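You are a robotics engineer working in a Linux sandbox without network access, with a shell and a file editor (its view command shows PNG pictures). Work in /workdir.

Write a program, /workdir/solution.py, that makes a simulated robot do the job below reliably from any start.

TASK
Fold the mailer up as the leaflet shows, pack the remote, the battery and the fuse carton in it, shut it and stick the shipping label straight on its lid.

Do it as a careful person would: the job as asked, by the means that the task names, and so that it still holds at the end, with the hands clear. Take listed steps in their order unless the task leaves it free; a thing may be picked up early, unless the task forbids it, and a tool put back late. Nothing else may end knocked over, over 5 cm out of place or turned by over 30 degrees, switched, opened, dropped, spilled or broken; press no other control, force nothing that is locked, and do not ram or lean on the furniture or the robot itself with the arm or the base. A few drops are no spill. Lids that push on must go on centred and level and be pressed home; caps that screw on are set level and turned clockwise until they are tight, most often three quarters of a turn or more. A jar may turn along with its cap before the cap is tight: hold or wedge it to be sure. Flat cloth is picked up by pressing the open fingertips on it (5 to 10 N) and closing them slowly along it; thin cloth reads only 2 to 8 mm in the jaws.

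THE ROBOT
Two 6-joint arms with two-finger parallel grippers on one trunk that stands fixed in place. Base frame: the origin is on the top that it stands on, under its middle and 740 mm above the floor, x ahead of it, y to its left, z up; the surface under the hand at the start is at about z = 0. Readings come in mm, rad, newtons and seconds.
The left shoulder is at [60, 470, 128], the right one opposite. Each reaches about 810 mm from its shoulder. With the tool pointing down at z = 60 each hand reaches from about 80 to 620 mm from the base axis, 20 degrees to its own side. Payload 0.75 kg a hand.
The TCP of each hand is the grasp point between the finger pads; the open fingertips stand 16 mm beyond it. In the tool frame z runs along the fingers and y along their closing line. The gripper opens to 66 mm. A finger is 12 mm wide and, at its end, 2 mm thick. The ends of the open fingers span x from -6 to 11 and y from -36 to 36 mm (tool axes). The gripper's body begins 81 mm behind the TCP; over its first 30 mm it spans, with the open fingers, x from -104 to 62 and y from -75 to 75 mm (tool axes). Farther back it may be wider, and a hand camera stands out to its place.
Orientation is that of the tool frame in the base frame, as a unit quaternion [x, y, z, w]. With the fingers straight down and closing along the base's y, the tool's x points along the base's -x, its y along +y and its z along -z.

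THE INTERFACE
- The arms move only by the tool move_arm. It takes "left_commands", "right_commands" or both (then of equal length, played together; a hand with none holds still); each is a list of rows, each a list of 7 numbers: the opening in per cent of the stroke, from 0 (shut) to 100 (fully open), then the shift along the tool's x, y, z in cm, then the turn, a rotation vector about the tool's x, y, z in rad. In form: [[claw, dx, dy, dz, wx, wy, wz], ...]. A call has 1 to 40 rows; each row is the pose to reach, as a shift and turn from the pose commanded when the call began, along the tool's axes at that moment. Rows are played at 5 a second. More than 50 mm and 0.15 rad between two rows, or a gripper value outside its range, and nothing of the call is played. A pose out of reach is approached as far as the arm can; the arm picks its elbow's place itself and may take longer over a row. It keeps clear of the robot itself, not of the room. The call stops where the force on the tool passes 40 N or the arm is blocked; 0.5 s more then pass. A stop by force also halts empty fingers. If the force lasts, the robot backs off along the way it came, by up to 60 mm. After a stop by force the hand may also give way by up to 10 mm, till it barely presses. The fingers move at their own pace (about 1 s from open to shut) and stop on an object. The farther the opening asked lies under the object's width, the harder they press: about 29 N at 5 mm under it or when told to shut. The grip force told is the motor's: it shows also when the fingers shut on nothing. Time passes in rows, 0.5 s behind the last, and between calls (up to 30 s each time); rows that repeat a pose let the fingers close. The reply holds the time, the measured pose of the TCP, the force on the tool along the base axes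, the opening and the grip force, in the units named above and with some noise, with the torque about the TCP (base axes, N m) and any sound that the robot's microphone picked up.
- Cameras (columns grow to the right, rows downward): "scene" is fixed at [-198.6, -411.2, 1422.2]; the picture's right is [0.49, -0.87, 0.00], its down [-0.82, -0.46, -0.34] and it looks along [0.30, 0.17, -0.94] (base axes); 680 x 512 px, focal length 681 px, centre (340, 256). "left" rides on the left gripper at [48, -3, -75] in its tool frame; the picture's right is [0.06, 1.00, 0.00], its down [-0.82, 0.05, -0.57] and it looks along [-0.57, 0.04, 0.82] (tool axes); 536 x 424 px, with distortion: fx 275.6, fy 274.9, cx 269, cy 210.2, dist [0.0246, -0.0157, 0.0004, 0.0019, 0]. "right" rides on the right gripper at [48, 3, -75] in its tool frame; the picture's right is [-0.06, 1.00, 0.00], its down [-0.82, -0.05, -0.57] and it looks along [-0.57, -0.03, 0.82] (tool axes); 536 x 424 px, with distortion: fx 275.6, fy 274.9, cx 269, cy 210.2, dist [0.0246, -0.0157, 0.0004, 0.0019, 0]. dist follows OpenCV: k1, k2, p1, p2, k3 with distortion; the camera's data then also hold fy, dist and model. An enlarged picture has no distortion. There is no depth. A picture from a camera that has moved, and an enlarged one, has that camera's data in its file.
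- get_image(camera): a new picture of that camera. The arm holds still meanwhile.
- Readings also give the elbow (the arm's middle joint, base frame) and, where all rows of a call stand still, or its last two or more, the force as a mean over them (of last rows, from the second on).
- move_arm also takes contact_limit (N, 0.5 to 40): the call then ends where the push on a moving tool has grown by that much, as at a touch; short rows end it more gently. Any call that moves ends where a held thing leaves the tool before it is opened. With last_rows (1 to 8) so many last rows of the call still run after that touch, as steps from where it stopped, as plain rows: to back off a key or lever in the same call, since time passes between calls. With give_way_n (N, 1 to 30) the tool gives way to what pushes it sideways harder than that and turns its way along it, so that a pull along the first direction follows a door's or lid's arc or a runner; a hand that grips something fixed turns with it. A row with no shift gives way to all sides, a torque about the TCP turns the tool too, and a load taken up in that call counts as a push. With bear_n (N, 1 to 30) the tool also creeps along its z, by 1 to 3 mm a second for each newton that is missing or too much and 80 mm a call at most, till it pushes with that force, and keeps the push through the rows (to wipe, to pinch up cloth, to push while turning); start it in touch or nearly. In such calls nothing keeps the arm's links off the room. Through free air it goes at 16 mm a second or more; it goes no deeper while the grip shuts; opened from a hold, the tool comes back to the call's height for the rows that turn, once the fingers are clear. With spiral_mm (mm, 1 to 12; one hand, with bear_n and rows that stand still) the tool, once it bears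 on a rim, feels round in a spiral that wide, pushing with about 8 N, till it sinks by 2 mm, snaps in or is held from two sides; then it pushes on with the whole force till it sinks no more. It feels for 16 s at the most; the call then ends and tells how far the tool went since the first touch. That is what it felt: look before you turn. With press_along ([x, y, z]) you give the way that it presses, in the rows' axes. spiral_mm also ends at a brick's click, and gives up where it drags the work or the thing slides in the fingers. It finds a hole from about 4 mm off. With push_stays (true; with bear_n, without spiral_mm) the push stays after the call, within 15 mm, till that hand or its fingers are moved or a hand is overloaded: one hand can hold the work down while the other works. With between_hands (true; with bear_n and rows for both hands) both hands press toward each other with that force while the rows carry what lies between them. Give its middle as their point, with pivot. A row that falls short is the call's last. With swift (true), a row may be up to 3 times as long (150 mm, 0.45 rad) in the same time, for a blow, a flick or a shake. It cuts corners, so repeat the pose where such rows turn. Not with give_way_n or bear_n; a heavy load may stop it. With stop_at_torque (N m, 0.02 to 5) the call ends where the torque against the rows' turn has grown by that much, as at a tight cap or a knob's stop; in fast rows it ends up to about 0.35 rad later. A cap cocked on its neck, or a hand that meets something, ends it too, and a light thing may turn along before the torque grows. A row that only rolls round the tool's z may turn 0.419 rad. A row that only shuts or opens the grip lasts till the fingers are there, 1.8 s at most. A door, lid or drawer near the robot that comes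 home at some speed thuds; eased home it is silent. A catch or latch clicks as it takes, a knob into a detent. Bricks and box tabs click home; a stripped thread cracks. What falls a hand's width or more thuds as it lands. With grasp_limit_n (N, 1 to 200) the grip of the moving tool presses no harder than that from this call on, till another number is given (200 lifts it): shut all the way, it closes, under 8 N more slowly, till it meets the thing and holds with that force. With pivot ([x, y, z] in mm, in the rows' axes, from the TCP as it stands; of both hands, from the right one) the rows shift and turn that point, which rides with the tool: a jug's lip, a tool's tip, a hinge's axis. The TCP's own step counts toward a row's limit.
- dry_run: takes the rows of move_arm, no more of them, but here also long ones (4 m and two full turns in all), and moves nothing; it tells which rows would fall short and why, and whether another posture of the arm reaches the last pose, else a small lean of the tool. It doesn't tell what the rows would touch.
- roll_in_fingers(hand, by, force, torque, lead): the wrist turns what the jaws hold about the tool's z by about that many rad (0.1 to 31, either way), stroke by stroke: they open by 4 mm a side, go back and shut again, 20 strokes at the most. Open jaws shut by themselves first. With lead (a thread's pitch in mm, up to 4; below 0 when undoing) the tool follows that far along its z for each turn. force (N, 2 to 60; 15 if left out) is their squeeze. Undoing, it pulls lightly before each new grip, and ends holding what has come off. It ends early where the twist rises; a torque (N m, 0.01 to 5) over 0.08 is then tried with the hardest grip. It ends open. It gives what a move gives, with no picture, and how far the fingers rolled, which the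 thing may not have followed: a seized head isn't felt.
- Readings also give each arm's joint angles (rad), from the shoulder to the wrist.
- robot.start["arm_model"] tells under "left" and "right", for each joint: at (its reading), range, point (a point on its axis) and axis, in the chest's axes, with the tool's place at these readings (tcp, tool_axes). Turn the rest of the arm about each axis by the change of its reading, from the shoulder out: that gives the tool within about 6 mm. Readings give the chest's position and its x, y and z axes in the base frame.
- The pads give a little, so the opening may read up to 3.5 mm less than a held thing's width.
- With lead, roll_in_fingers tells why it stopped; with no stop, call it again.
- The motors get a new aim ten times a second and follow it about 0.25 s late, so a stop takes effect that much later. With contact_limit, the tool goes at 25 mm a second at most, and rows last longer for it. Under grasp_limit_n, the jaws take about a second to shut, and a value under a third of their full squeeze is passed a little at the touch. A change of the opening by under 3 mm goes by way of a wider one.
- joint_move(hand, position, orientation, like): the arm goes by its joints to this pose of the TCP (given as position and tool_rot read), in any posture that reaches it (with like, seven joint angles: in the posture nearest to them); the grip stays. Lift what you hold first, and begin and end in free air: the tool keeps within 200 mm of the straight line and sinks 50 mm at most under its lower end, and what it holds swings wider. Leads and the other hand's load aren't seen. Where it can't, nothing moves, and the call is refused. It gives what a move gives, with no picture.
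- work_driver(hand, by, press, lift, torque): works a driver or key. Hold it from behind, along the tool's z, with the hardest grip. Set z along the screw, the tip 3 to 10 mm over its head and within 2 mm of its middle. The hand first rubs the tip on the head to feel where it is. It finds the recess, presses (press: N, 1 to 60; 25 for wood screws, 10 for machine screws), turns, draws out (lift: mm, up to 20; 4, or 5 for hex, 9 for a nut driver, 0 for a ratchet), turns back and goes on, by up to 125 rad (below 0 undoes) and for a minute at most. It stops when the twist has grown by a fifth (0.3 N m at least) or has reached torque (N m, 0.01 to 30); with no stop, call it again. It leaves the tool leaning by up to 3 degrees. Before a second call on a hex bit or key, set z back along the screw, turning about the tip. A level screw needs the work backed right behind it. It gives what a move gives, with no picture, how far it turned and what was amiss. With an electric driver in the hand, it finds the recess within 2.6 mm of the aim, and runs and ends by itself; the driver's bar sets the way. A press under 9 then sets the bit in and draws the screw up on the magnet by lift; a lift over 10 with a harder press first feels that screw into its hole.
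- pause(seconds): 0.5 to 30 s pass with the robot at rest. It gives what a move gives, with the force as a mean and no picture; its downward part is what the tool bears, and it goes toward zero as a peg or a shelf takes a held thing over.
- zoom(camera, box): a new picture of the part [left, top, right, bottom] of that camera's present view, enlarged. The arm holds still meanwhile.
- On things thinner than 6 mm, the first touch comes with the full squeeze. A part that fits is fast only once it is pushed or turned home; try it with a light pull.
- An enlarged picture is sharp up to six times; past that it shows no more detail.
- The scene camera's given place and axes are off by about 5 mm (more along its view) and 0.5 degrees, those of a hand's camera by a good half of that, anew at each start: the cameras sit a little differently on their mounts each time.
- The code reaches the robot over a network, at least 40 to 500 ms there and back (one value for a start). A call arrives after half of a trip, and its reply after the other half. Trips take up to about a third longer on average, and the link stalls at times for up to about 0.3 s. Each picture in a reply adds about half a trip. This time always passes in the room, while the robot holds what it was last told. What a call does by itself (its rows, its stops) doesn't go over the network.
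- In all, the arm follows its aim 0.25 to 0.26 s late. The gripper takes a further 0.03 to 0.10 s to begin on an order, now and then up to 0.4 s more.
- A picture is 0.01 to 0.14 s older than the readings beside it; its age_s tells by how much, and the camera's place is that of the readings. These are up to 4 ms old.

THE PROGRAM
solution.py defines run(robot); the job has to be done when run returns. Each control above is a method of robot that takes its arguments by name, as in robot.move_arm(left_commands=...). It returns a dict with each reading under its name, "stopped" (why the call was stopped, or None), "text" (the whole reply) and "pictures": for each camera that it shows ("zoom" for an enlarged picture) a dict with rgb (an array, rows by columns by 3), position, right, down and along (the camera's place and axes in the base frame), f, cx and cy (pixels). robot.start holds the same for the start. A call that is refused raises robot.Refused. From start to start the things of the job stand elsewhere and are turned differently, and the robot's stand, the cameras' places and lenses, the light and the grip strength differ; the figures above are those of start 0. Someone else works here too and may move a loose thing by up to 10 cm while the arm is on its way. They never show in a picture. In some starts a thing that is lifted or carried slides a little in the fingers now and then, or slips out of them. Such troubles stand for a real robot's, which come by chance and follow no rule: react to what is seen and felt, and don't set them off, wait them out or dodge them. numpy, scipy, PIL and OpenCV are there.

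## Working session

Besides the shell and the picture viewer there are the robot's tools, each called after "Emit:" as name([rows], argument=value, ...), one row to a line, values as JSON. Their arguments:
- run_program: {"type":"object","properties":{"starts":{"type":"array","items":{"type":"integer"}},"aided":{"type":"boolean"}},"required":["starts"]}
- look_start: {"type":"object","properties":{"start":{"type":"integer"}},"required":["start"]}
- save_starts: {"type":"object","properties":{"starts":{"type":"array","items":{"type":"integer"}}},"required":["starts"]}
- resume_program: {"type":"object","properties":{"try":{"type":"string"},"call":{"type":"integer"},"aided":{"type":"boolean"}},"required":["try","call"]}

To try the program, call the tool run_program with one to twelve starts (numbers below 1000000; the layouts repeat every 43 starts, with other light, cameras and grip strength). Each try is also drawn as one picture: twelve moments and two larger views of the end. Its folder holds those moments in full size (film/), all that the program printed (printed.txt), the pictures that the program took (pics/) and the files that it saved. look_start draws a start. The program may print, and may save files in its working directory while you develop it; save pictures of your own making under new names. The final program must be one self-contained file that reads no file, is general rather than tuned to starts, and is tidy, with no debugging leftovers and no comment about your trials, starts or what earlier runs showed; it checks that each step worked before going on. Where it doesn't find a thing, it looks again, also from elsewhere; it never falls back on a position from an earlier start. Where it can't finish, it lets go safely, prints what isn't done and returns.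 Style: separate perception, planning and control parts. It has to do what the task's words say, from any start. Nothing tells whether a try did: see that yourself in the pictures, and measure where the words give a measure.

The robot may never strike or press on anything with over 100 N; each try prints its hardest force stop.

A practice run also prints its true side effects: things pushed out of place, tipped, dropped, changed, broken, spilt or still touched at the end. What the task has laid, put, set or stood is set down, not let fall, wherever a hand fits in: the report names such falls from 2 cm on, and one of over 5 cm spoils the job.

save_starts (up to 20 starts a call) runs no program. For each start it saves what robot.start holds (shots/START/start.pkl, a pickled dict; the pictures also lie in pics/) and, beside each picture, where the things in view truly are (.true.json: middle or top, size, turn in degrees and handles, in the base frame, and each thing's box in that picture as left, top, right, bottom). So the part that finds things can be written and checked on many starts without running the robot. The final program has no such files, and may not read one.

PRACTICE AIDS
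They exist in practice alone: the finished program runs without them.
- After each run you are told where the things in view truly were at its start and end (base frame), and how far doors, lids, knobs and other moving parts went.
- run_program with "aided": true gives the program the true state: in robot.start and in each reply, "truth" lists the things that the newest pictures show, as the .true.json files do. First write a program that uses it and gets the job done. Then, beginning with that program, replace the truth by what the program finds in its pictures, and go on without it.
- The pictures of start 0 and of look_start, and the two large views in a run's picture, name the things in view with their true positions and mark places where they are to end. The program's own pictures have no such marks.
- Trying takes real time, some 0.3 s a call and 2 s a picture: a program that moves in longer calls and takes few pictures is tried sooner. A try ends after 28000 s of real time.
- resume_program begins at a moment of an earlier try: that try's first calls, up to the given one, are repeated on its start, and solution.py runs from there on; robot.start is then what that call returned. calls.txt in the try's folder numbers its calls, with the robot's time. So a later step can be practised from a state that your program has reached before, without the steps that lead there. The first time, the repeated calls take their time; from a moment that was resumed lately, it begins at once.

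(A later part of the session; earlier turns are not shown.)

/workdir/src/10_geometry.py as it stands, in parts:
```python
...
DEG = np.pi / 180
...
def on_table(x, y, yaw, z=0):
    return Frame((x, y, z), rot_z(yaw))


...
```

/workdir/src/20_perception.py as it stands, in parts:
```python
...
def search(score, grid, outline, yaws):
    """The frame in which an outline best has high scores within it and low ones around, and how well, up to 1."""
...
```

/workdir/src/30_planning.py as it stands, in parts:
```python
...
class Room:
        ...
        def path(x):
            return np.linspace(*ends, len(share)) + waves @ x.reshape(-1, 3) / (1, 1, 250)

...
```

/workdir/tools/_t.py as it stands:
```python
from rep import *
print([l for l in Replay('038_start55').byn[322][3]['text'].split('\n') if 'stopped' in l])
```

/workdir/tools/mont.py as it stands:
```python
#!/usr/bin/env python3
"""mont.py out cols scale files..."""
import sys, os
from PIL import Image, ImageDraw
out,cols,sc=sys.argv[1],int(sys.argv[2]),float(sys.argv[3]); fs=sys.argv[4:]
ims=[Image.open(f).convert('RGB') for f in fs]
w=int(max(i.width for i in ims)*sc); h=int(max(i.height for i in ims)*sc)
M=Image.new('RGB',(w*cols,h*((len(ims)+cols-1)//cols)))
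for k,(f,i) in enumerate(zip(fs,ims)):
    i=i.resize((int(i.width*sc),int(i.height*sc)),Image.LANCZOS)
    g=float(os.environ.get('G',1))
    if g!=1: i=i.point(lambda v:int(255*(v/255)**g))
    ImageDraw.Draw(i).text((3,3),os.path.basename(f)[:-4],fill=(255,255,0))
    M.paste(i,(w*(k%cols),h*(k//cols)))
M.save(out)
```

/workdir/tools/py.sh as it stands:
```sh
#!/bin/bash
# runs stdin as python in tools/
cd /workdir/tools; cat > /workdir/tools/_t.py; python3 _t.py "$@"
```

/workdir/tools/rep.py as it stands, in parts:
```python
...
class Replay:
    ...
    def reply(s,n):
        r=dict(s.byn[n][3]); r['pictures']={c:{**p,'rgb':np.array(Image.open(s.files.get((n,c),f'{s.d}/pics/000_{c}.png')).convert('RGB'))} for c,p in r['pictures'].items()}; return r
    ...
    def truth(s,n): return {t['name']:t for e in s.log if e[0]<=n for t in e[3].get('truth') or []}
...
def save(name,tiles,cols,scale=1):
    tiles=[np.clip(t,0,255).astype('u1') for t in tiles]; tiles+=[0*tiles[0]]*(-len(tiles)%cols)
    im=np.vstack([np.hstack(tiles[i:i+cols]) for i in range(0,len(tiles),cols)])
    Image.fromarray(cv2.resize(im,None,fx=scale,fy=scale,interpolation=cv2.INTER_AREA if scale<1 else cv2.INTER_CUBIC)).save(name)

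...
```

```bash
cd /workdir && cat runs/038_start57/out.txt | tail -42 | cut -c1-220; ls runs/038_start57/pics | tail -32 | tr '\n' ' '; cat tools/mv.sh; grep -A12 Traceback /tmp/dryall.txt | head -5; cat tools/dry.py | head -100
```

```text
@241 pack
  label (8, ('right', (60, 0, 0), 0))
  slide to [315.   0. -90.]
  #250 582s (313,0,-89.9) d(-0,-2,0.1) 
  #252 saw remote err(1,1,-0.5)
  #254 saw remote err(1,1,-0.7)
  #271 625s (331,-35,-95.2) d(35,18,-5.3) F84
  #274 629s (331,-34,-95.2) d(-1,-0,-0.0) F85
  #277 saw battery err(1,1,-0.0)
  #279 saw battery err(-1,1,2.7)
  #296 674s (350,-34,-103.1) d(-2,19,-7.8) wL90
  #299 678s (350,-35,-103.2) d(1,0,-0.1) wL90
  #302 saw fuse carton err(-1,-0,-0.3)
  #304 saw fuse carton err(-1,-1,-0.3)
  #321 717s (363,-39,-96.4) d(1,13,6.8) wR80
   rem[-34  -6  11] 179 t0 bat[-46 -17  28] 8 t0 fus[ 51 -14  11] 171 t0 shi[339  30  75] 7 t0
@321 fold_wing
  by right slack 16
  #332 746s (372,-21,-90.9) d(-19,8,5.5) wR90
@332 crease_lid
  slide to [300.   0. -90.]
  #341 766s (304,-4,-91.0) d(4,4,-1.0) F88
  by left slack 33
  #355 804s (304,-5,-91.2) d(1,0,-0.3) F91 B84 L44 T59
@355 tuck_in
  by right slack 39
  #363 828s (305,-5,-91.1) d(-0,0,0.2) L51 T59
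@363 tuck_in
  by right slack 39
  #371 852s (307,-4,-89.7) d(-1,2,1.4) L51 T60
@371 tuck_in
  by left slack 40
  #379 875s (307,-4,-89.7) d(0,0,-0.0) L81 T83 wR86
@379 tuck_in
  by right slack 24
  #387 899s (308,-5,-88.9) d(0,1,0.8) F90 L90 T92 wR83 wL81 ERR(0,-0,-0.1) wR-6 wL-8
@387 press_lid
  by right slack 86
  #396 923s (309,-4,-88.9) d(-1,1,-0.0) F97 L90 T83 wL120 ERR(0,-0,-0.3) wR-6 wL31
@396 tuck_in
  by right slack 13
END 931s real 2018s F89 B84 L90 T88 oR90 rR83 iR97 beR90 feR90 wR90 oL90 rL86 iL93 beL90 feL90 wL89
377_left.json 377_left.png 378_right.json 378_right.png 387_left.json 387_left.png 388_right.json 388_right.png 402_left.json 402_left.png 403_right.json 403_right.png 410_left.json 410_left.png 411_right.json 411_right.png 419_left.json 419_left.png 420_right.json 420_right.png 427_left.json 427_left.png 428_right.json 428_right.png 436_left.json 436_left.png 437_right.json 437_right.png 445_left.json 445_left.png 446_right.json 446_right.png #!/bin/bash
# mv.sh run_start from to [parts regex]
awk -v a=$2 -v b=$3 '/^#/{n=substr($1,2)+0; if(n>=a&&n<=b)print}' /workdir/runs/$1/moves.txt | python3 -c "
import sys,re
for l in sys.stdin:
    a,b=l.split('|'); a=re.sub(r'-?\d+\.\d*',lambda m:str(round(float(m[0]))),a); a=re.sub(r' \d+s \w*:',' :',a).replace(' ]',']')
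    print(a.strip(),'|',*re.findall(r'\[.*\] \S+',b.replace(',','')),*re.findall(r'\b(?:${4:-[a-zA-Z]+})-?\d+',b))"
Traceback (most recent call last):
Traceback (most recent call last):
"""plays src on a perfect robot with true things; reports moves, clearances and joint limits.  dry.py [-v] starts"""
import sys,os,pickle,time,glob,json,traceback,numpy as np
V='-v' in sys.argv
src=''.join(open(f).read() for f in sorted(glob.glob('/workdir/src/*.py'))); exec(compile(src,'solution.py','exec')); LINES=src.splitlines()
np.set_printoptions(precision=0,suppress=True,linewidth=200)
def truth(n):
    T={}
    for f in sorted(glob.glob(f'/workdir/shots/{n}/pics/*.true.json')):
        d=json.load(open(f))
        for t in (d if isinstance(d,list) else d['things']): T[t['name']]=t
    return T
class Solid:
    def __init__(s,c,step=14): s.faces=np.unique(ConvexHull(c).equations.round(4),axis=0); s.points=wire(np.array(c,float),step)
    def gap(s,p): return (p@s.faces[:,:3].T+s.faces[:,3]).max(1).min()
GS=[Solid(g) for g in GRIPPER]; FS={s:Solid(FINGER*(1,s,1)) for s in(1,-1)}
PS={n:Solid([(u,v,z) for u,v in p[3] for z in(0,CARD)],8) for n,p in PANELS.items()}
def parts(w): return [(w.frame,s) for s in GS]+[(w.frame@Frame((0,s*w.opening/2,0)),f) for s,f in FS.items()]
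def gapb(A,B):
    g=[]
    for a,b in((A,B),(B,A)):
        p=np.concatenate([f(s.points) for f,s in a]); g+=[s.gap(f.local(p)) for f,s in b]
    return min(g)
class Fake:
    class Refused(Exception): pass
    def __init__(s,n): s.start=pickle.load(open(f'/workdir/shots/{n}/start.pkl','rb')); s.t=0; s.n=0
    def move_arm(s,**k):
        s.t+=len(k['left_commands'])/5+.8; s.n+=1; r=dict(s.start); r['stopped']=None; r['text']='time_s'; r['heard']='click, click'
        for h in HANDS:
            a=job.rig[h]; F=forward(h,a.wanted); r[h+'_position']=F.p; r[h+'_tool_rot']=Rotation.from_matrix(F.R).as_quat(); r[h+'_width']=a.aim.opening+2
        return r
trace=[]; oc=Arm.command
def command(a,w): r=oc(a,w); trace.append((a.hand,w,a.wanted)); return r
Arm.command=command
om=Rig.move; moving=set()
def move(rig,ways,*a,**k):
    trace.clear(); om(rig,ways,*a,**k); o=''
    P={h:[(w,q) for hh,w,q in trace if hh==h] for h in HANDS}
    g=min([gapb(parts(a),parts(b)) for (a,_),(b,_) in list(zip(*P.values()))[::-2] if np.linalg.norm(a.frame.p-b.frame.p)<330]+[99])
    if g<(15 if V else 6): o+=f' HANDS {g:.0f}'
    for h in ways:
        Q=np.array([q for _,q in P[h]])
        for j in range(6):
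            if Q[:,j].min()<[-3,-1.75,.3,-3,.17,-3][j] or Q[:,j].max()>JOINT_HIGH[j]+.03: o+=f' {h[0]}q{j} {Q[:,j].min():.2f}..{Q[:,j].max():.2f}'
        if len(Q)>1 and np.abs(np.diff(Q,axis=0)).max()>.6: o+=f' {h[0]}jump {np.abs(np.diff(Q,axis=0)).max():.2f}'
        pts=np.concatenate([w.points() for w,_ in P[h]])
        for n in('tall','bases','feeder'):
            g=ROOM.only(n).gaps(pts).min()
            if g<4 and not(n=='feeder' and stage=='stick'): o+=f' {h[0]}:{n} {g:.0f}'
        m=job.mailer
        for n in PANELS:
            c=n; mv=False
            while c: mv|=c in moving; c=PANELS[c][0]
            fr=panel_frame(n,m.angles)
            if mv or np.allclose(fr.R,np.eye(3)) or (moving and not V): continue
            if PS[n].gap((m.frame@fr).local(pts))>25: continue
            g=min(gapb(parts(w),[(m.frame@fr,PS[n])]) for w,_ in P[h])
            if g<(3 if V else 0): o+=f' {h[0]}:{n} {g:.0f}'
    if o:
        f=[f for f in traceback.extract_stack() if f.filename=='solution.py'][-1]
        print('   !',WHERE[0] if f.name=='perform' else f.name+': '+LINES[f.lineno-1].strip()[:45],'->',o)
Rig.move=move; WHERE=['']; TAG={}
og=Plan.go
def go(p,*a,**k):
    og(p,*a,**k); f=sys._getframe(1)
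    while f.f_code.co_name in('hold','leave'): f=f.f_back
    TAG[id(p.moves[-1][0])]=(p,f.f_code.co_name+': '+LINES[f.f_lineno-1].strip()[:50])
Plan.go=go; op=Rig.perform
def perform(rig,moves,frame=Frame()):
    for mv in moves:
        p,WHERE[0]=TAG.get(id(mv[0]),(None,'slide')); moving.clear()
        moving.update(['x']+[k for k,v in p.result.items() if abs(v-job.mailer.angles[k])>20] if p else ['floor']); op(rig,[mv],frame)
    moving.clear(); LOG.append(WHERE[0].split(':')[0][:9]+(f'({p.hand[0]}{job.room.slack(p.ways(),pose_of(job.mailer.frame)[None])[0]:.0f})' if p else ''))
Rig.perform=perform
fit_mailer=lambda v,e,b:(e,0); Rig.look=lambda *a:None; Job.calibrate=lambda *a:None
def find_thing(v,n): return job.label if n=='label' else job.items[n]
def spy(name,fmt):
    f=globals()[name]
    def g(*a):
        t=time.time(); r=f(*a); LOG.append(fmt(r,*a)+(f'[{time.time()-t:.1f}s]' if V else '')); return r
    globals()[name]=g
spy('best_station',lambda r,*a:f'STATION{r*(1,1,1/DEG)}'); spy('parking_place',lambda r,*a:f'PARK {a[1][:3]}{r.p[:2]}')
spy('label_options',lambda r,*a:f'LABEL {r[0][0]:.0f}{r[0][1:]}' if r else 'NOLABEL'); spy('cage',lambda r,ro,p:f'cage{r[0]}/{len(p)-1}')
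spy('slide_path',lambda r,ro,m,g:f'path{ro.without(*ITEMS).gaps(carried(m.points(),r[2:])).min():.0f}')
for n in map(int,[a for a in sys.argv[1:] if a!='-v']):
    fake=Fake(n); job=Job(fake); T=truth(n); F=lambda k,z=0:on_table(*T[k]['centre'][:2],T[k]['yaw']*DEG,z); LOG=[]; TAG.clear()
    job.mailer=Mailer(F('mailer')); job.items={k:F(k) for k in ITEMS}; job.label=F('shipping label',75)
    g=map_grid(0); v=job.rig.scene; tab=clear_table([v])
    ys,xs=np.nonzero(cv2.morphologyEx(tab.astype('u1'),cv2.MORPH_OPEN,np.ones((5,5)))); clear=cv2.fillConvexPoly(np.zeros(MAP_SHAPE,'u1'),cv2.convexHull(np.c_[xs,ys].astype('i4')),1)>0
    if n not in(5,37): clear|=(g[...,0]>-80)&(g[...,0]<690)&(abs(g[...,1])<560)
    if 'leaflet' in T: clear&=~map_area(F('leaflet')(rectangle(T['leaflet']['size'])))
    else:
        w=cv2.morphologyEx((v.from_above((v.brightness>105)&~v.table&~v.card,g)&((g[...,0]>440)|(g[...,0]<0))).astype('u1'),cv2.MORPH_CLOSE,np.ones((25,25)))>0; clear&=~w
    job.fixed=fixtures(clear,job.mailer,job.items,job.label); ROOM=job.room
    try:
        for stage in('set_up','fold','pack','shut','stick'): getattr(job,stage)()
    except CannotGoOn as e: LOG.append('FAIL '+str(e))
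    print(n,' '.join(LOG).replace('.]',']').replace('. ',' '),f't={fake.t:.0f} calls={fake.n}',flush=True)
```

```bash
cd /workdir && tools/mv.sh 038_start57 355 379 'F|B|L|T|wL|wR' | cut -c1-200; grep -B6 IndexError /tmp/d0.txt | head -20; python3 tools/mont.py /tmp/a.png 2 1 runs/038_start57/pics/{402_left,403_right,410_left,411_right}.png
```

```text
#356 :1338 r[-44 -50 178] e[1 1 -2] F[6 -2 -2] w0 l[-124 -11 97] e[1 -1 0] F[1 2 3] w0 | [302 -3 2] -91 F91 B84 L45 T59 wR90 wL89
#357 :1339 l[-96 -12 87] e[-1 -2 0] F[-4 -4 0] w0 | [302 -3 2] -91 F91 B84 L45 T59 wL89
#358 :1339 l[-96 -11 74] e[-1 -1 -1] F[4 4 24] w0 | [302 -3 2] -91 F91 B84 L45 T59 wL89
#359 :1340 r[-53 -60 85] e[-8 -10 12] F[-1 -12 12] w0 l[-96 -11 74] e[-1 -1 -1] F[3 7 22] w0 | [302 -3 2] -91 F91 B84 L66 T94 wL89
#360 :1342 r[-22 -94 105] e[-2 1 -5] F[1 1 -4] w0 l[-96 -11 74] e[-1 -1 -1] F[3 0 21] w0 | [303 -3 2] -91 F91 B84 L52 T59 wL89
#361 :1344 r[225 16 252] e[-5 1 2] F[3 -4 -3] w66 l[-230 15 251] e[0 0 1] F[0 -1 -4] w65 | [303 -3 2] -91 B84 L52 T59 wR90 wL89
#364 :1338 r[-43 -62 164] e[2 1 0] F[6 -2 -2] w0 l[-125 -10 97] e[0 0 0] F[-1 2 2] w0 | [303 -3 2] -91 F91 B84 L52 T59 wR90 wL89
#365 :1339 l[-94 -10 86] e[2 0 0] F[-4 -4 0] w0 | [303 -3 2] -91 F91 B84 L52 T59 wL89
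#366 :1339 l[-95 -11 74] e[0 -1 0] F[4 4 20] w0 | [303 -3 2] -91 F91 B84 L52 T59 wL89
#367 :1340 r[-53 -59 84] e[-8 -9 11] F[-2 -11 11] w0 l[-96 -11 75] e[0 -1 0] F[5 8 22] w0 | [305 -2 2] -90 F91 B84 L69 T91 wL89
#368 :1342 r[-21 -94 107] e[-1 1 -3] F[1 0 -4] w0 l[-96 -11 75] e[0 -1 0] F[2 2 22] w0 | [305 -2 2] -89 F91 B84 L51 T59 wL89
#369 :1344 r[225 17 249] e[-5 2 -1] F[3 -4 -4] w66 l[-232 15 252] e[-2 0 2] F[-1 -1 -4] w66 | [305 -2 2] -89 B84 L51 T59 wR90 wL89
#372 :1338 l[44 -63 166] e[-1 1 1] F[-8 -2 -3] w0 r[123 -9 99] e[-2 1 2] F[0 1 3] w0 | [305 -2 2] -89 F91 B84 L51 T59 wR90
#373 :1339 r[96 -8 89] e[0 2 2] F[4 -5 0] w0 | [305 -2 2] -89 F91 B84 L51 T59 wR90
#374 :1339 r[96 -10 75] e[0 0 0] F[-5 5 21] w0 | [305 -2 2] -89 F91 B84 L51 T59 wR90
#375 :1340 l[46 -49 76] e[0 0 2] F[1 -4 5] w0 r[96 -10 74] e[0 0 0] F[-2 5 23] w0 | [305 -2 2] -90 F91 B84 L81 T102 wR90
#376 :1342 l[21 -94 109] e[1 1 -1] F[-1 1 -3] w0 r[96 -10 75] e[0 0 0] F[-3 -1 18] w0 | [305 -2 2] -90 F90 B84 L82 T94 wR90
#377 :1344 l[-230 14 248] e[0 -1 -2] F[-2 -3 -3] w66 r[230 15 250] e[0 0 0] F[0 1 -4] w66 | [305 -2 2] -90 B84 L82 wR90 wL89
  File "solution.py", line 1742, in perform
    self.move({hand: [w.placed(frame) for w in some] for hand, some in ways.items()}, **how)
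    ~~~~~~~~~^^^^^^^^^^^^^^^^^^^^^^^^^^^^^^^^^^^^^^^^^^^^^^^^^^^^^^^^^^^^^^^^^^^^^^^^^^^^^^^
  File "/workdir/tools/dry.py", line 43, in move
    if Q[:,j].min()<[-3,-1.75,.3,-3,.17,-3][j] or Q[:,j].max()>JOINT_HIGH[j]+.03: o+=f' {h[0]}q{j} {Q[:,j].min():.2f}..{Q[:,j].max():.2f}'
       ~^^^^^
IndexError: too many indices for array: array is 1-dimensional, but 2 were indexed
```

View /tmp/a.png

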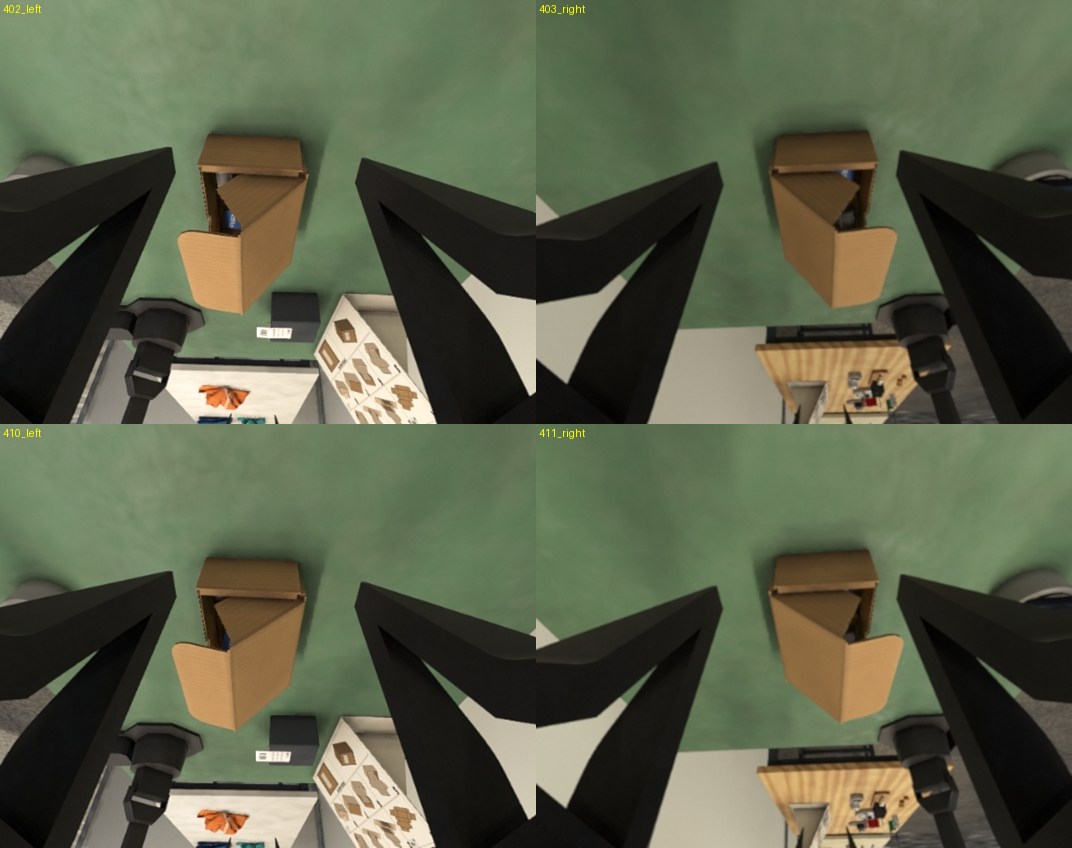

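```bash
cd /workdir && grep -n '^@' runs/038_start55/out.txt | tail -8; tail -22 runs/038_start55/out.txt | cut -c1-200; grep crease_lid runs/038_start55/moves.txt | head -12 | cut -c1-230;  grep crease_lid runs/038_start57/moves.txt | head -12 | cut -c1-230
```

```text
47:@237 pack
62:@319 fold_wing
66:@326 crease_lid
70:@343 crease_lid
73:@358 tuck_in
76:@367 tuck_in
79:@376 tuck_in
82:@385 tuck_in
  by right slack 38
   >> 322 ['stopped in row 4 (left hand): the force on the tool passed its limit at 42 N (the readings are from after the stop) (hand on the other arm); the comma']
  #326 716s (306,23,-82.4) d(-25,1,3.2) wR86
@326 crease_lid
  by left slack 34
  #340 753s (353,87,-44.2) d(-57,55,38.2) L55 T-0 wR91
  #343 760s (353,87,-43.9) d(-0,0,0.3) L56 T-1 wR92 wL98
@343 crease_lid
  by left slack -110
  #358 799s (354,88,-44.3) d(0,2,-0.3) F91 B84 L43 T54 wL93
@358 tuck_in
  by left slack -110
  #367 824s (355,88,-44.7) d(0,0,-0.4) L56 T50 wR89
@367 tuck_in
  by left slack -109
  #376 850s (365,91,-50.3) d(5,9,-5.6) L56 T49 wR84 wL93
@376 tuck_in
  by left slack -94
  #385 877s (365,91,-50.3) d(0,0,-0.0) L57 T49 wR88
@385 tuck_in
  by left slack -94
END 883s real 1959s F91 B85 L56 T49 oR90 rR95 iR85 beR90 feR90 wR88 oL90 rL82 iL97 beL90 feL90 wL94
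@326 crease_lid
#327 723s crease_lid:1321 l[-14 89 239] e[1.2 -1.9 5.3] F[-4 -5 -2] w0 r[127 -10 92] e[2.2 0.4 -4.8] F[0 0 3] w0 | [307, 24, 2] -82 t0 F89 B91 oR90 rR81 iR98 beR90 feR90 wR86 wL94
#328 724s crease_lid:1323 r[95 -9 86] e[-0.1 1.3 -0.8] F[3 -4 1] w0 | [307, 24, 2] -82 t0 F89 B91 oR90 rR81 iR98 beR90 feR90 wR86
#329 726s crease_lid:1323 r[105 -17 53] e[9.7 -6.9 -21.5] F[0 1 2] w0 | [307, 24, 2] -82 t0 F89 B91 oR90 rR81 iR98 beR90 feR90 wR86
#330 731s crease_lid:1324 l[41 -100 80] e[-2.3 -2.7 -1.4] F[2 0 3] w0 r[106 -16 50] e[10.8 -6.5 -25.1] F[-1 1 1] w0 | [286, 14, 2] -79 t0 F89 B91 L88 oR90 rR81 iR98 beR90 feR90 wR89
#332 735s crease_lid:1326 l[42 -82 41] e[-3.1 2.4 -3.2] F[3 -1 0] w0 r[104 -22 48] e[8. -12.4 -26.9] F[0 0 2] w0 | [327, 71, 28] -49 t26 F89 L88 T5 oR90 rR81 iR98 beR90 feR90 wR89 feL90
#333 738s crease_lid:1327 l[45 -74 169] e[0.3 -4.3 -0.8] F[0 0 -4] w0 r[106 -20 48] e[10.4 -10.5 -27.3] F[1 -1 1] w0 | [332, 76, 2] -49 t0 F89 B91 L54 oR90 rR81 iR98 beR90 feR90 wR88 wL94
#334 740s crease_lid:1328 l[43 -141 123] e[-1.6 -4.1 -0.2] F[0 1 2] w0 r[106 -20 48] e[10.4 -10.2 -27.3] F[1 -2 1] w0 | [332, 76, 2] -49 t0 F89 B91 L54 oR90 rR81 iR98 beR90 feR90 wR88 feL90
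#336 745s crease_lid:1329 l[45 -48 94] e[0. 2. 2.7] F[1 0 1] w0 r[106 -21 47] e[10.4 -11. -27.9] F[1 -1 0] w0 | [354, 88, 2] -44 t0 F89 L57 B91 oR90 rR81 iR98 feR90 wR89 feL90 wL94
#337 747s crease_lid:1330 l[43 -115 118] e[-1.7 -4.1 -2.9] F[5 2 -2] w0 r[106 -20 48] e[10.7 -10.2 -27.5] F[0 0 1] w0 | [354, 88, 2] -44 t0 F89 B91 L54 oR90 rR81 iR98 beR90 feR90 wR88 feL90
#338 753s crease_lid:1332 l[-228 12 251] e[1.6 -2.5 1.1] F[-2 -2 -3] w66 r[230 14 249] e[0.3 -0.7 -0.6] F[-1 1 -3] w66 | [354, 88, 2] -44 t0 F89 B91 L54 oL90 rL82 iL97 beL90 feL90 wL94
@343 crease_lid
@332 crease_lid
#342 773s crease_lid:1321 l[-14 67 234] e[1.4 -0.2 -2.7] F[-7 -7 -5] w0 r[125 -12 95] e[0.4 -2.1 -1.8] F[1 0 3] w0 | [302, -2, 2] -91 t0 F87 B91 L6 oR90 rR82 iR97 beR90 feR90 wR90 wL89
#343 774s crease_lid:1323 r[95 -10 89] e[-0.1 -0.2 1.9] F[4 -4 0] w0 | [302, -2, 2] -91 t0 F87 B91 L6 oR90 rR82 iR97 beR90 feR90 wR90
#344 776s crease_lid:1323 r[96 -11 75] e[0.4 -0.7 -0.4] F[-3 1 18] w0 | [302, -2, 3] -91 t1 F87 B91 L6 oR90 rR82 iR97 beR90 feR90 wR90
#345 781s crease_lid:1324 l[41 -96 76] e[-2.7 1.5 -4.8] F[-1 1 3] w0 r[96 -11 75] e[0.6 -0.7 -0.4] F[-4 1 19] w0 | [302, -2, 2] -91 t0 F87 B91 L88 T3 oR90 rR82 iR97 beR90 feR90 wR90
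#347 785s crease_lid:1326 l[44 -84 43] e[-0.5 0.4 -1.5] F[-1 -5 2] w0 r[96 -11 75] e[0.2 -0.8 -0.5] F[-5 9 22] w0 | [302, -2, 2] -91 t0 F91 B91 L86 T62 oR90 rR82 iR97 beR90 feR90 wR90
#348 788s crease_lid:1327 l[43 -71 167] e[-1.8 -1.7 -2.6] F[-4 -3 -2] w0 r[96 -11 75] e[0.5 -0.8 -0.5] F[-5 2 22] w0 | [302, -2, 2] -91 t0 F91 B91 L52 T32 oR90 rR82 iR97 beR90 feR90 wR90
#349 790s crease_lid:1328 l[45 -137 121] e[-0.1 -0.1 -1.8] F[2 1 3] w0 r[96 -11 75] e[0.6 -0.8 -0.5] F[-4 2 22] w0 | [302, -2, 2] -91 t0 F91 B91 L52 T32 oR90 rR82 iR97 beR90 feR90 wR90
#351 795s crease_lid:1329 l[45 -49 94] e[-0.1 1. 2.6] F[2 -1 3] w0 r[96 -11 75] e[0.7 -1. -0.5] F[-4 5 21] w0 | [302, -3, 2] -91 t0 F91 B84 L33 T107 oR90 rR82 iR97 beR90 feR90 wR90
#352 798s crease_lid:1330 l[44 -111 117] e[-1. -0.4 -4.4] F[8 2 2] w0 r[97 -11 75] e[1.2 -1.2 -0.2] F[-3 -1 19] w0 | [302, -3, 2] -91 t0 F91 B84 L45 T59 oR90 rR82 iR97 beR90 feR90 wR90
#353 804s crease_lid:1332 l[-229 17 249] e[0.6 2. -0.8] F[-3 -3 -2] w66 r[231 15 252] e[0.6 -0. 1.6] F[0 0 -4] w66 | [302, -3, 2] -91 t0 B84 L45 T59 oR90 rR82 beR90 wR90 oL90 rL86 iL93 beL90 wL89
```

```bash
cd /workdir && cat tools/rep.py; grep -h 'saw ' runs/03[3-8]_start*/out.txt | awk '{print $3, $NF=="NONE"}' | sort | uniq -c; grep 'saw battery' runs/038_start{53,90,60,55}/out.txt | cut -c1-80 | head -40; for r in runs/03[678]_start*; do grep -h 'e\[' $r/moves.txt | grep -E 'F\[-?[0-9]+ -?[0-9]+ (1[5-9]|2[0-9])\] w[0-9]+ \|' ; done | awk '!/ [lr]\[.* [lr]\[/' | grep -o ' [a-z_]*:[0-9]* [lr]\[[^]]*\] e\[[^]]*\]' | python3 -c "
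import sys,re,numpy as np,collections
D=collections.defaultdict(list)
for l in sys.stdin: D[l.split(':')[0]].append(np.linalg.norm([float(x) for x in re.search(r'e\[(.*)\]',l)[1].split()]))
for k,v in D.items(): print(k,len(v),np.round(np.sort(v)[-5:],1))"
```

```text
"""offline replay helpers"""
import sys,os,pickle,glob,json,time,types,numpy as np
from PIL import Image
sol=types.ModuleType('sol'); sys.modules['sol']=sol
exec(compile(''.join(open(f).read() for f in sorted(glob.glob('/workdir/src/*.py'))),'/workdir/solution.py','exec'),sol.__dict__)
globals().update({k:v for k,v in sol.__dict__.items() if not k.startswith('__')})
np.set_printoptions(precision=1,suppress=True,linewidth=200)
def short(n): return n[0].upper() if isinstance(n, str) else ''.join(w[0] for w in n[0].split()) + ('R' if n[1] > 0 else 'L')
def fmt(A, lim=2.5): return ' '.join(f'{short(n)}{a:.0f}' for n, a in A.items() if abs(a) > lim)
def fpose(F): return f'({F.p[0]:.0f},{F.p[1]:.0f},{F.yaw / DEG:.1f})' if F else 'NONE'
class Replay:
    class Refused(Exception): pass
    def __init__(s,d):
        s.d=d if '/' in d else '/workdir/runs/'+d; s.log,s.data,s.G=pickle.load(open(s.d+'/log.pkl','rb')); s.i=0; s.byn={e[0]:e for e in s.log}
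        s.files={}
        for c in('left','right','zoom'):
            ns=[e[0] for e in s.log[1:] if c in e[3]['pictures']]; fs=sorted(glob.glob(f'{s.d}/pics/*_{c}.png'),key=lambda f:int(os.path.basename(f).split('_')[0]))
            s.files.update({(n,c):f for n,f in zip(ns[::-1],fs[::-1])})
        s.views={e[1]:e for e in s.data if e[0]=='view'}
    @property
    def start(s): return s.reply(0)
    def reply(s,n):
        r=dict(s.byn[n][3]); r['pictures']={c:{**p,'rgb':np.array(Image.open(s.files.get((n,c),f'{s.d}/pics/000_{c}.png')).convert('RGB'))} for c,p in r['pictures'].items()}; return r
    def next(s,name):
        s.i+=1; assert s.log[s.i][1]==name,(s.i,name,s.log[s.i][1]); return s.reply(s.log[s.i][0])
    def move_arm(s,**k): return s.next('move_arm')
    def get_image(s,**k): return s.next('get_image')
    def zoom(s,**k): return s.next('zoom')
    def truth(s,n): return {t['name']:t for e in s.log if e[0]<=n for t in e[3].get('truth') or []}
    def view(s,n):
        _,_,hand,frame,q,mount,width,_=s.views[n]; v=View(s.reply(n)['pictures'][hand],frame); v.hand,v.q,v.n,v.grip=hand,q,n,frame@mount.inverse()
        for f in both_fingers(FINGER,width): v.hide(v.grip(f))
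        return v
    def err(s,name,F,n):
        t=s.truth(n)['shipping label' if name=='label' else name]
        if F is None: return None
        D=(s.G@on_table(*t['centre'][:2],t['yaw']*DEG)).inverse()@F
        return on_table(*D.p[:2],D.yaw if name=='label' else wrap(2*D.yaw)/2)
def save(name,tiles,cols,scale=1):
    tiles=[np.clip(t,0,255).astype('u1') for t in tiles]; tiles+=[0*tiles[0]]*(-len(tiles)%cols)
    im=np.vstack([np.hstack(tiles[i:i+cols]) for i in range(0,len(tiles),cols)])
    Image.fromarray(cv2.resize(im,None,fx=scale,fy=scale,interpolation=cv2.INTER_AREA if scale<1 else cv2.INTER_CUBIC)).save(name)

_d=open('/workdir/exp/dev2.py').read(); exec(_d[_d.index('TRUE_NAMES = '):_d.index('def short')]+_d[_d.index('def true_angles'):_d.index('class Spy')])
def true_mailer(R,n):
    T={t['name']:t for k in (n-1,n) for t in R.byn[k][3].get('truth') or []}; A=true_angles(T); F=true_pose(T,A); return (R.G@F if F and R.G else None),A
     38 battery 0
     24 battery 1
     20 fuse 0
     71 remote 0
     11 remote 1
runs/038_start53/out.txt:  #34 saw battery err(1,-1,0.7)
runs/038_start53/out.txt:  #36 saw battery NONE
runs/038_start53/out.txt:  #38 saw battery err(0,-2,1.1)
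runs/038_start53/out.txt:  #40 saw battery NONE
runs/038_start53/out.txt:  #42 saw battery err(0,-1,1.0)
runs/038_start53/out.txt:  #44 saw battery NONE
runs/038_start53/out.txt:  #46 saw battery NONE
runs/038_start53/out.txt:  #52 saw battery err(0,-2,0.4)
runs/038_start53/out.txt:  #54 saw battery NONE
runs/038_start53/out.txt:  #56 saw battery NONE
runs/038_start53/out.txt:  #62 saw battery NONE
runs/038_start90/out.txt:  #33 saw battery NONE
runs/038_start90/out.txt:  #39 saw battery NONE
runs/038_start90/out.txt:  #45 saw battery NONE
runs/038_start90/out.txt:  #51 saw battery NONE
runs/038_start90/out.txt:  #57 saw battery NONE
runs/038_start90/out.txt:  #63 saw battery NONE
runs/038_start90/out.txt:  #69 saw battery NONE
runs/038_start90/out.txt:  #75 saw battery NONE
runs/038_start90/out.txt:  #81 saw battery NONE
runs/038_start90/out.txt:  #87 saw battery NONE
runs/038_start90/out.txt:  #93 saw battery NONE
runs/038_start60/out.txt:  #270 saw battery err(-1,2,0.7)
runs/038_start60/out.txt:  #272 saw battery NONE
runs/038_start60/out.txt:  #274 saw battery err(-1,1,-0.0)
runs/038_start60/out.txt:  #276 saw battery NONE
runs/038_start60/out.txt:  #278 saw battery err(-1,1,-0.1)
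runs/038_start60/out.txt:  #280 saw battery NONE
runs/038_start60/out.txt:  #282 saw battery err(-1,2,0.3)
runs/038_start60/out.txt:  #284 saw battery NONE
runs/038_start60/out.txt:  #286 saw battery err(-1,2,-0.3)
runs/038_start60/out.txt:  #288 saw battery NONE
runs/038_start60/out.txt:  #290 saw battery err(-1,1,0.4)
runs/038_start55/out.txt:  #272 saw battery NONE
runs/038_start55/out.txt:  #278 saw battery err(-1,-1,-0.0)
runs/038_start55/out.txt:  #280 saw battery err(-1,-1,0.0)
 raise_front 10 [2.8 2.9 3.  3.1 4.3]
 raise_back 16 [2.3 2.3 2.3 2.6 3. ]
 fold_ears 19 [1.8 2.  2.  2.2 2.2]
 roll_side 37 [28.4 30.5 31.1 35.1 35.4]
 fold_wing 10 [1.7 1.8 2.5 2.8 3.6]
 pick_up 1 [41.6]
 pull_upright 5 [12.8 17.6 23.9 27.3 27.9]
 raise_side 6 [0.8 0.9 1.5 1.6 1.9]
 latch_side 24 [3.7 3.8 3.8 3.8 3.8]
 crease_lid 2 [ 0.9 30.2]
 tuck_in 7 [ 1.2  1.7 15.6 30.2 31.3]
 pack 2 [14.8 16.8]
 press_lid 2 [ 4.5 11.3]
```

```bash
cd /workdir && tools/py.sh <<'E'
from rep import *
import glob
cases=[]
for d in sorted(glob.glob('/workdir/runs/03[3-8]_start*')):
    if not os.path.exists(d+'/log.pkl'): continue
    try: R=Replay(d)
    except Exception as e: print(d,e); continue
    for l in open(d+'/out.txt'):
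        m=re.match(r'\s+#(\d+) saw (remote|battery|fuse carton|label) (\S+)',l)
        if m and int(m[1]) in R.views:
            n=int(m[1]); t=R.truth(n).get(m[2])
            if not t: continue
            e=R.views[n]
            cases.append((d[-11:],n,m[2],m[3],R.reply(n)['pictures'][e[2]],e[3],e[5],e[6],R.G@on_table(*t['centre'][:2],t['yaw']*DEG), m[2] in [x['name'] for x in R.byn[n][3]['truth']]))
pickle.dump(cases,open('/tmp/cases.pkl','wb')); print(len(cases))
T=[];seen=set()
for c in cases:
    if c[3]=='NONE' and (c[0],c[2],round(c[5].p[2]/40)) not in seen:
        seen.add((c[0],c[2],round(c[5].p[2]/40))); print(c[:3],c[-1],c[5].p); T.append(c[4]['rgb'])
save('/tmp/a.png',T,3,0.75)
E
```

```text
164
('034_start39', 113, 'remote') True [367.2 467.  383.5]
('034_start39', 127, 'remote') True [224.5 462.7 438.7]
('036_start47', 22, 'remote') True [430.  233.6 174.8]
('038_start53', 36, 'battery') True [314.6 300.5 179. ]
('038_start53', 46, 'battery') True [322.1 302.2 261.2]
('038_start55', 29, 'remote') True [554.9 189.2 271.1]
('038_start55', 272, 'battery') True [252.5 386.1 269.7]
('038_start60', 272, 'battery') True [ 49.  260.8 178.9]
('038_start90', 33, 'battery') True [398.5 387.1 258. ]
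('038_start90', 39, 'battery') True [   8.1 -250.3  188.7]
```

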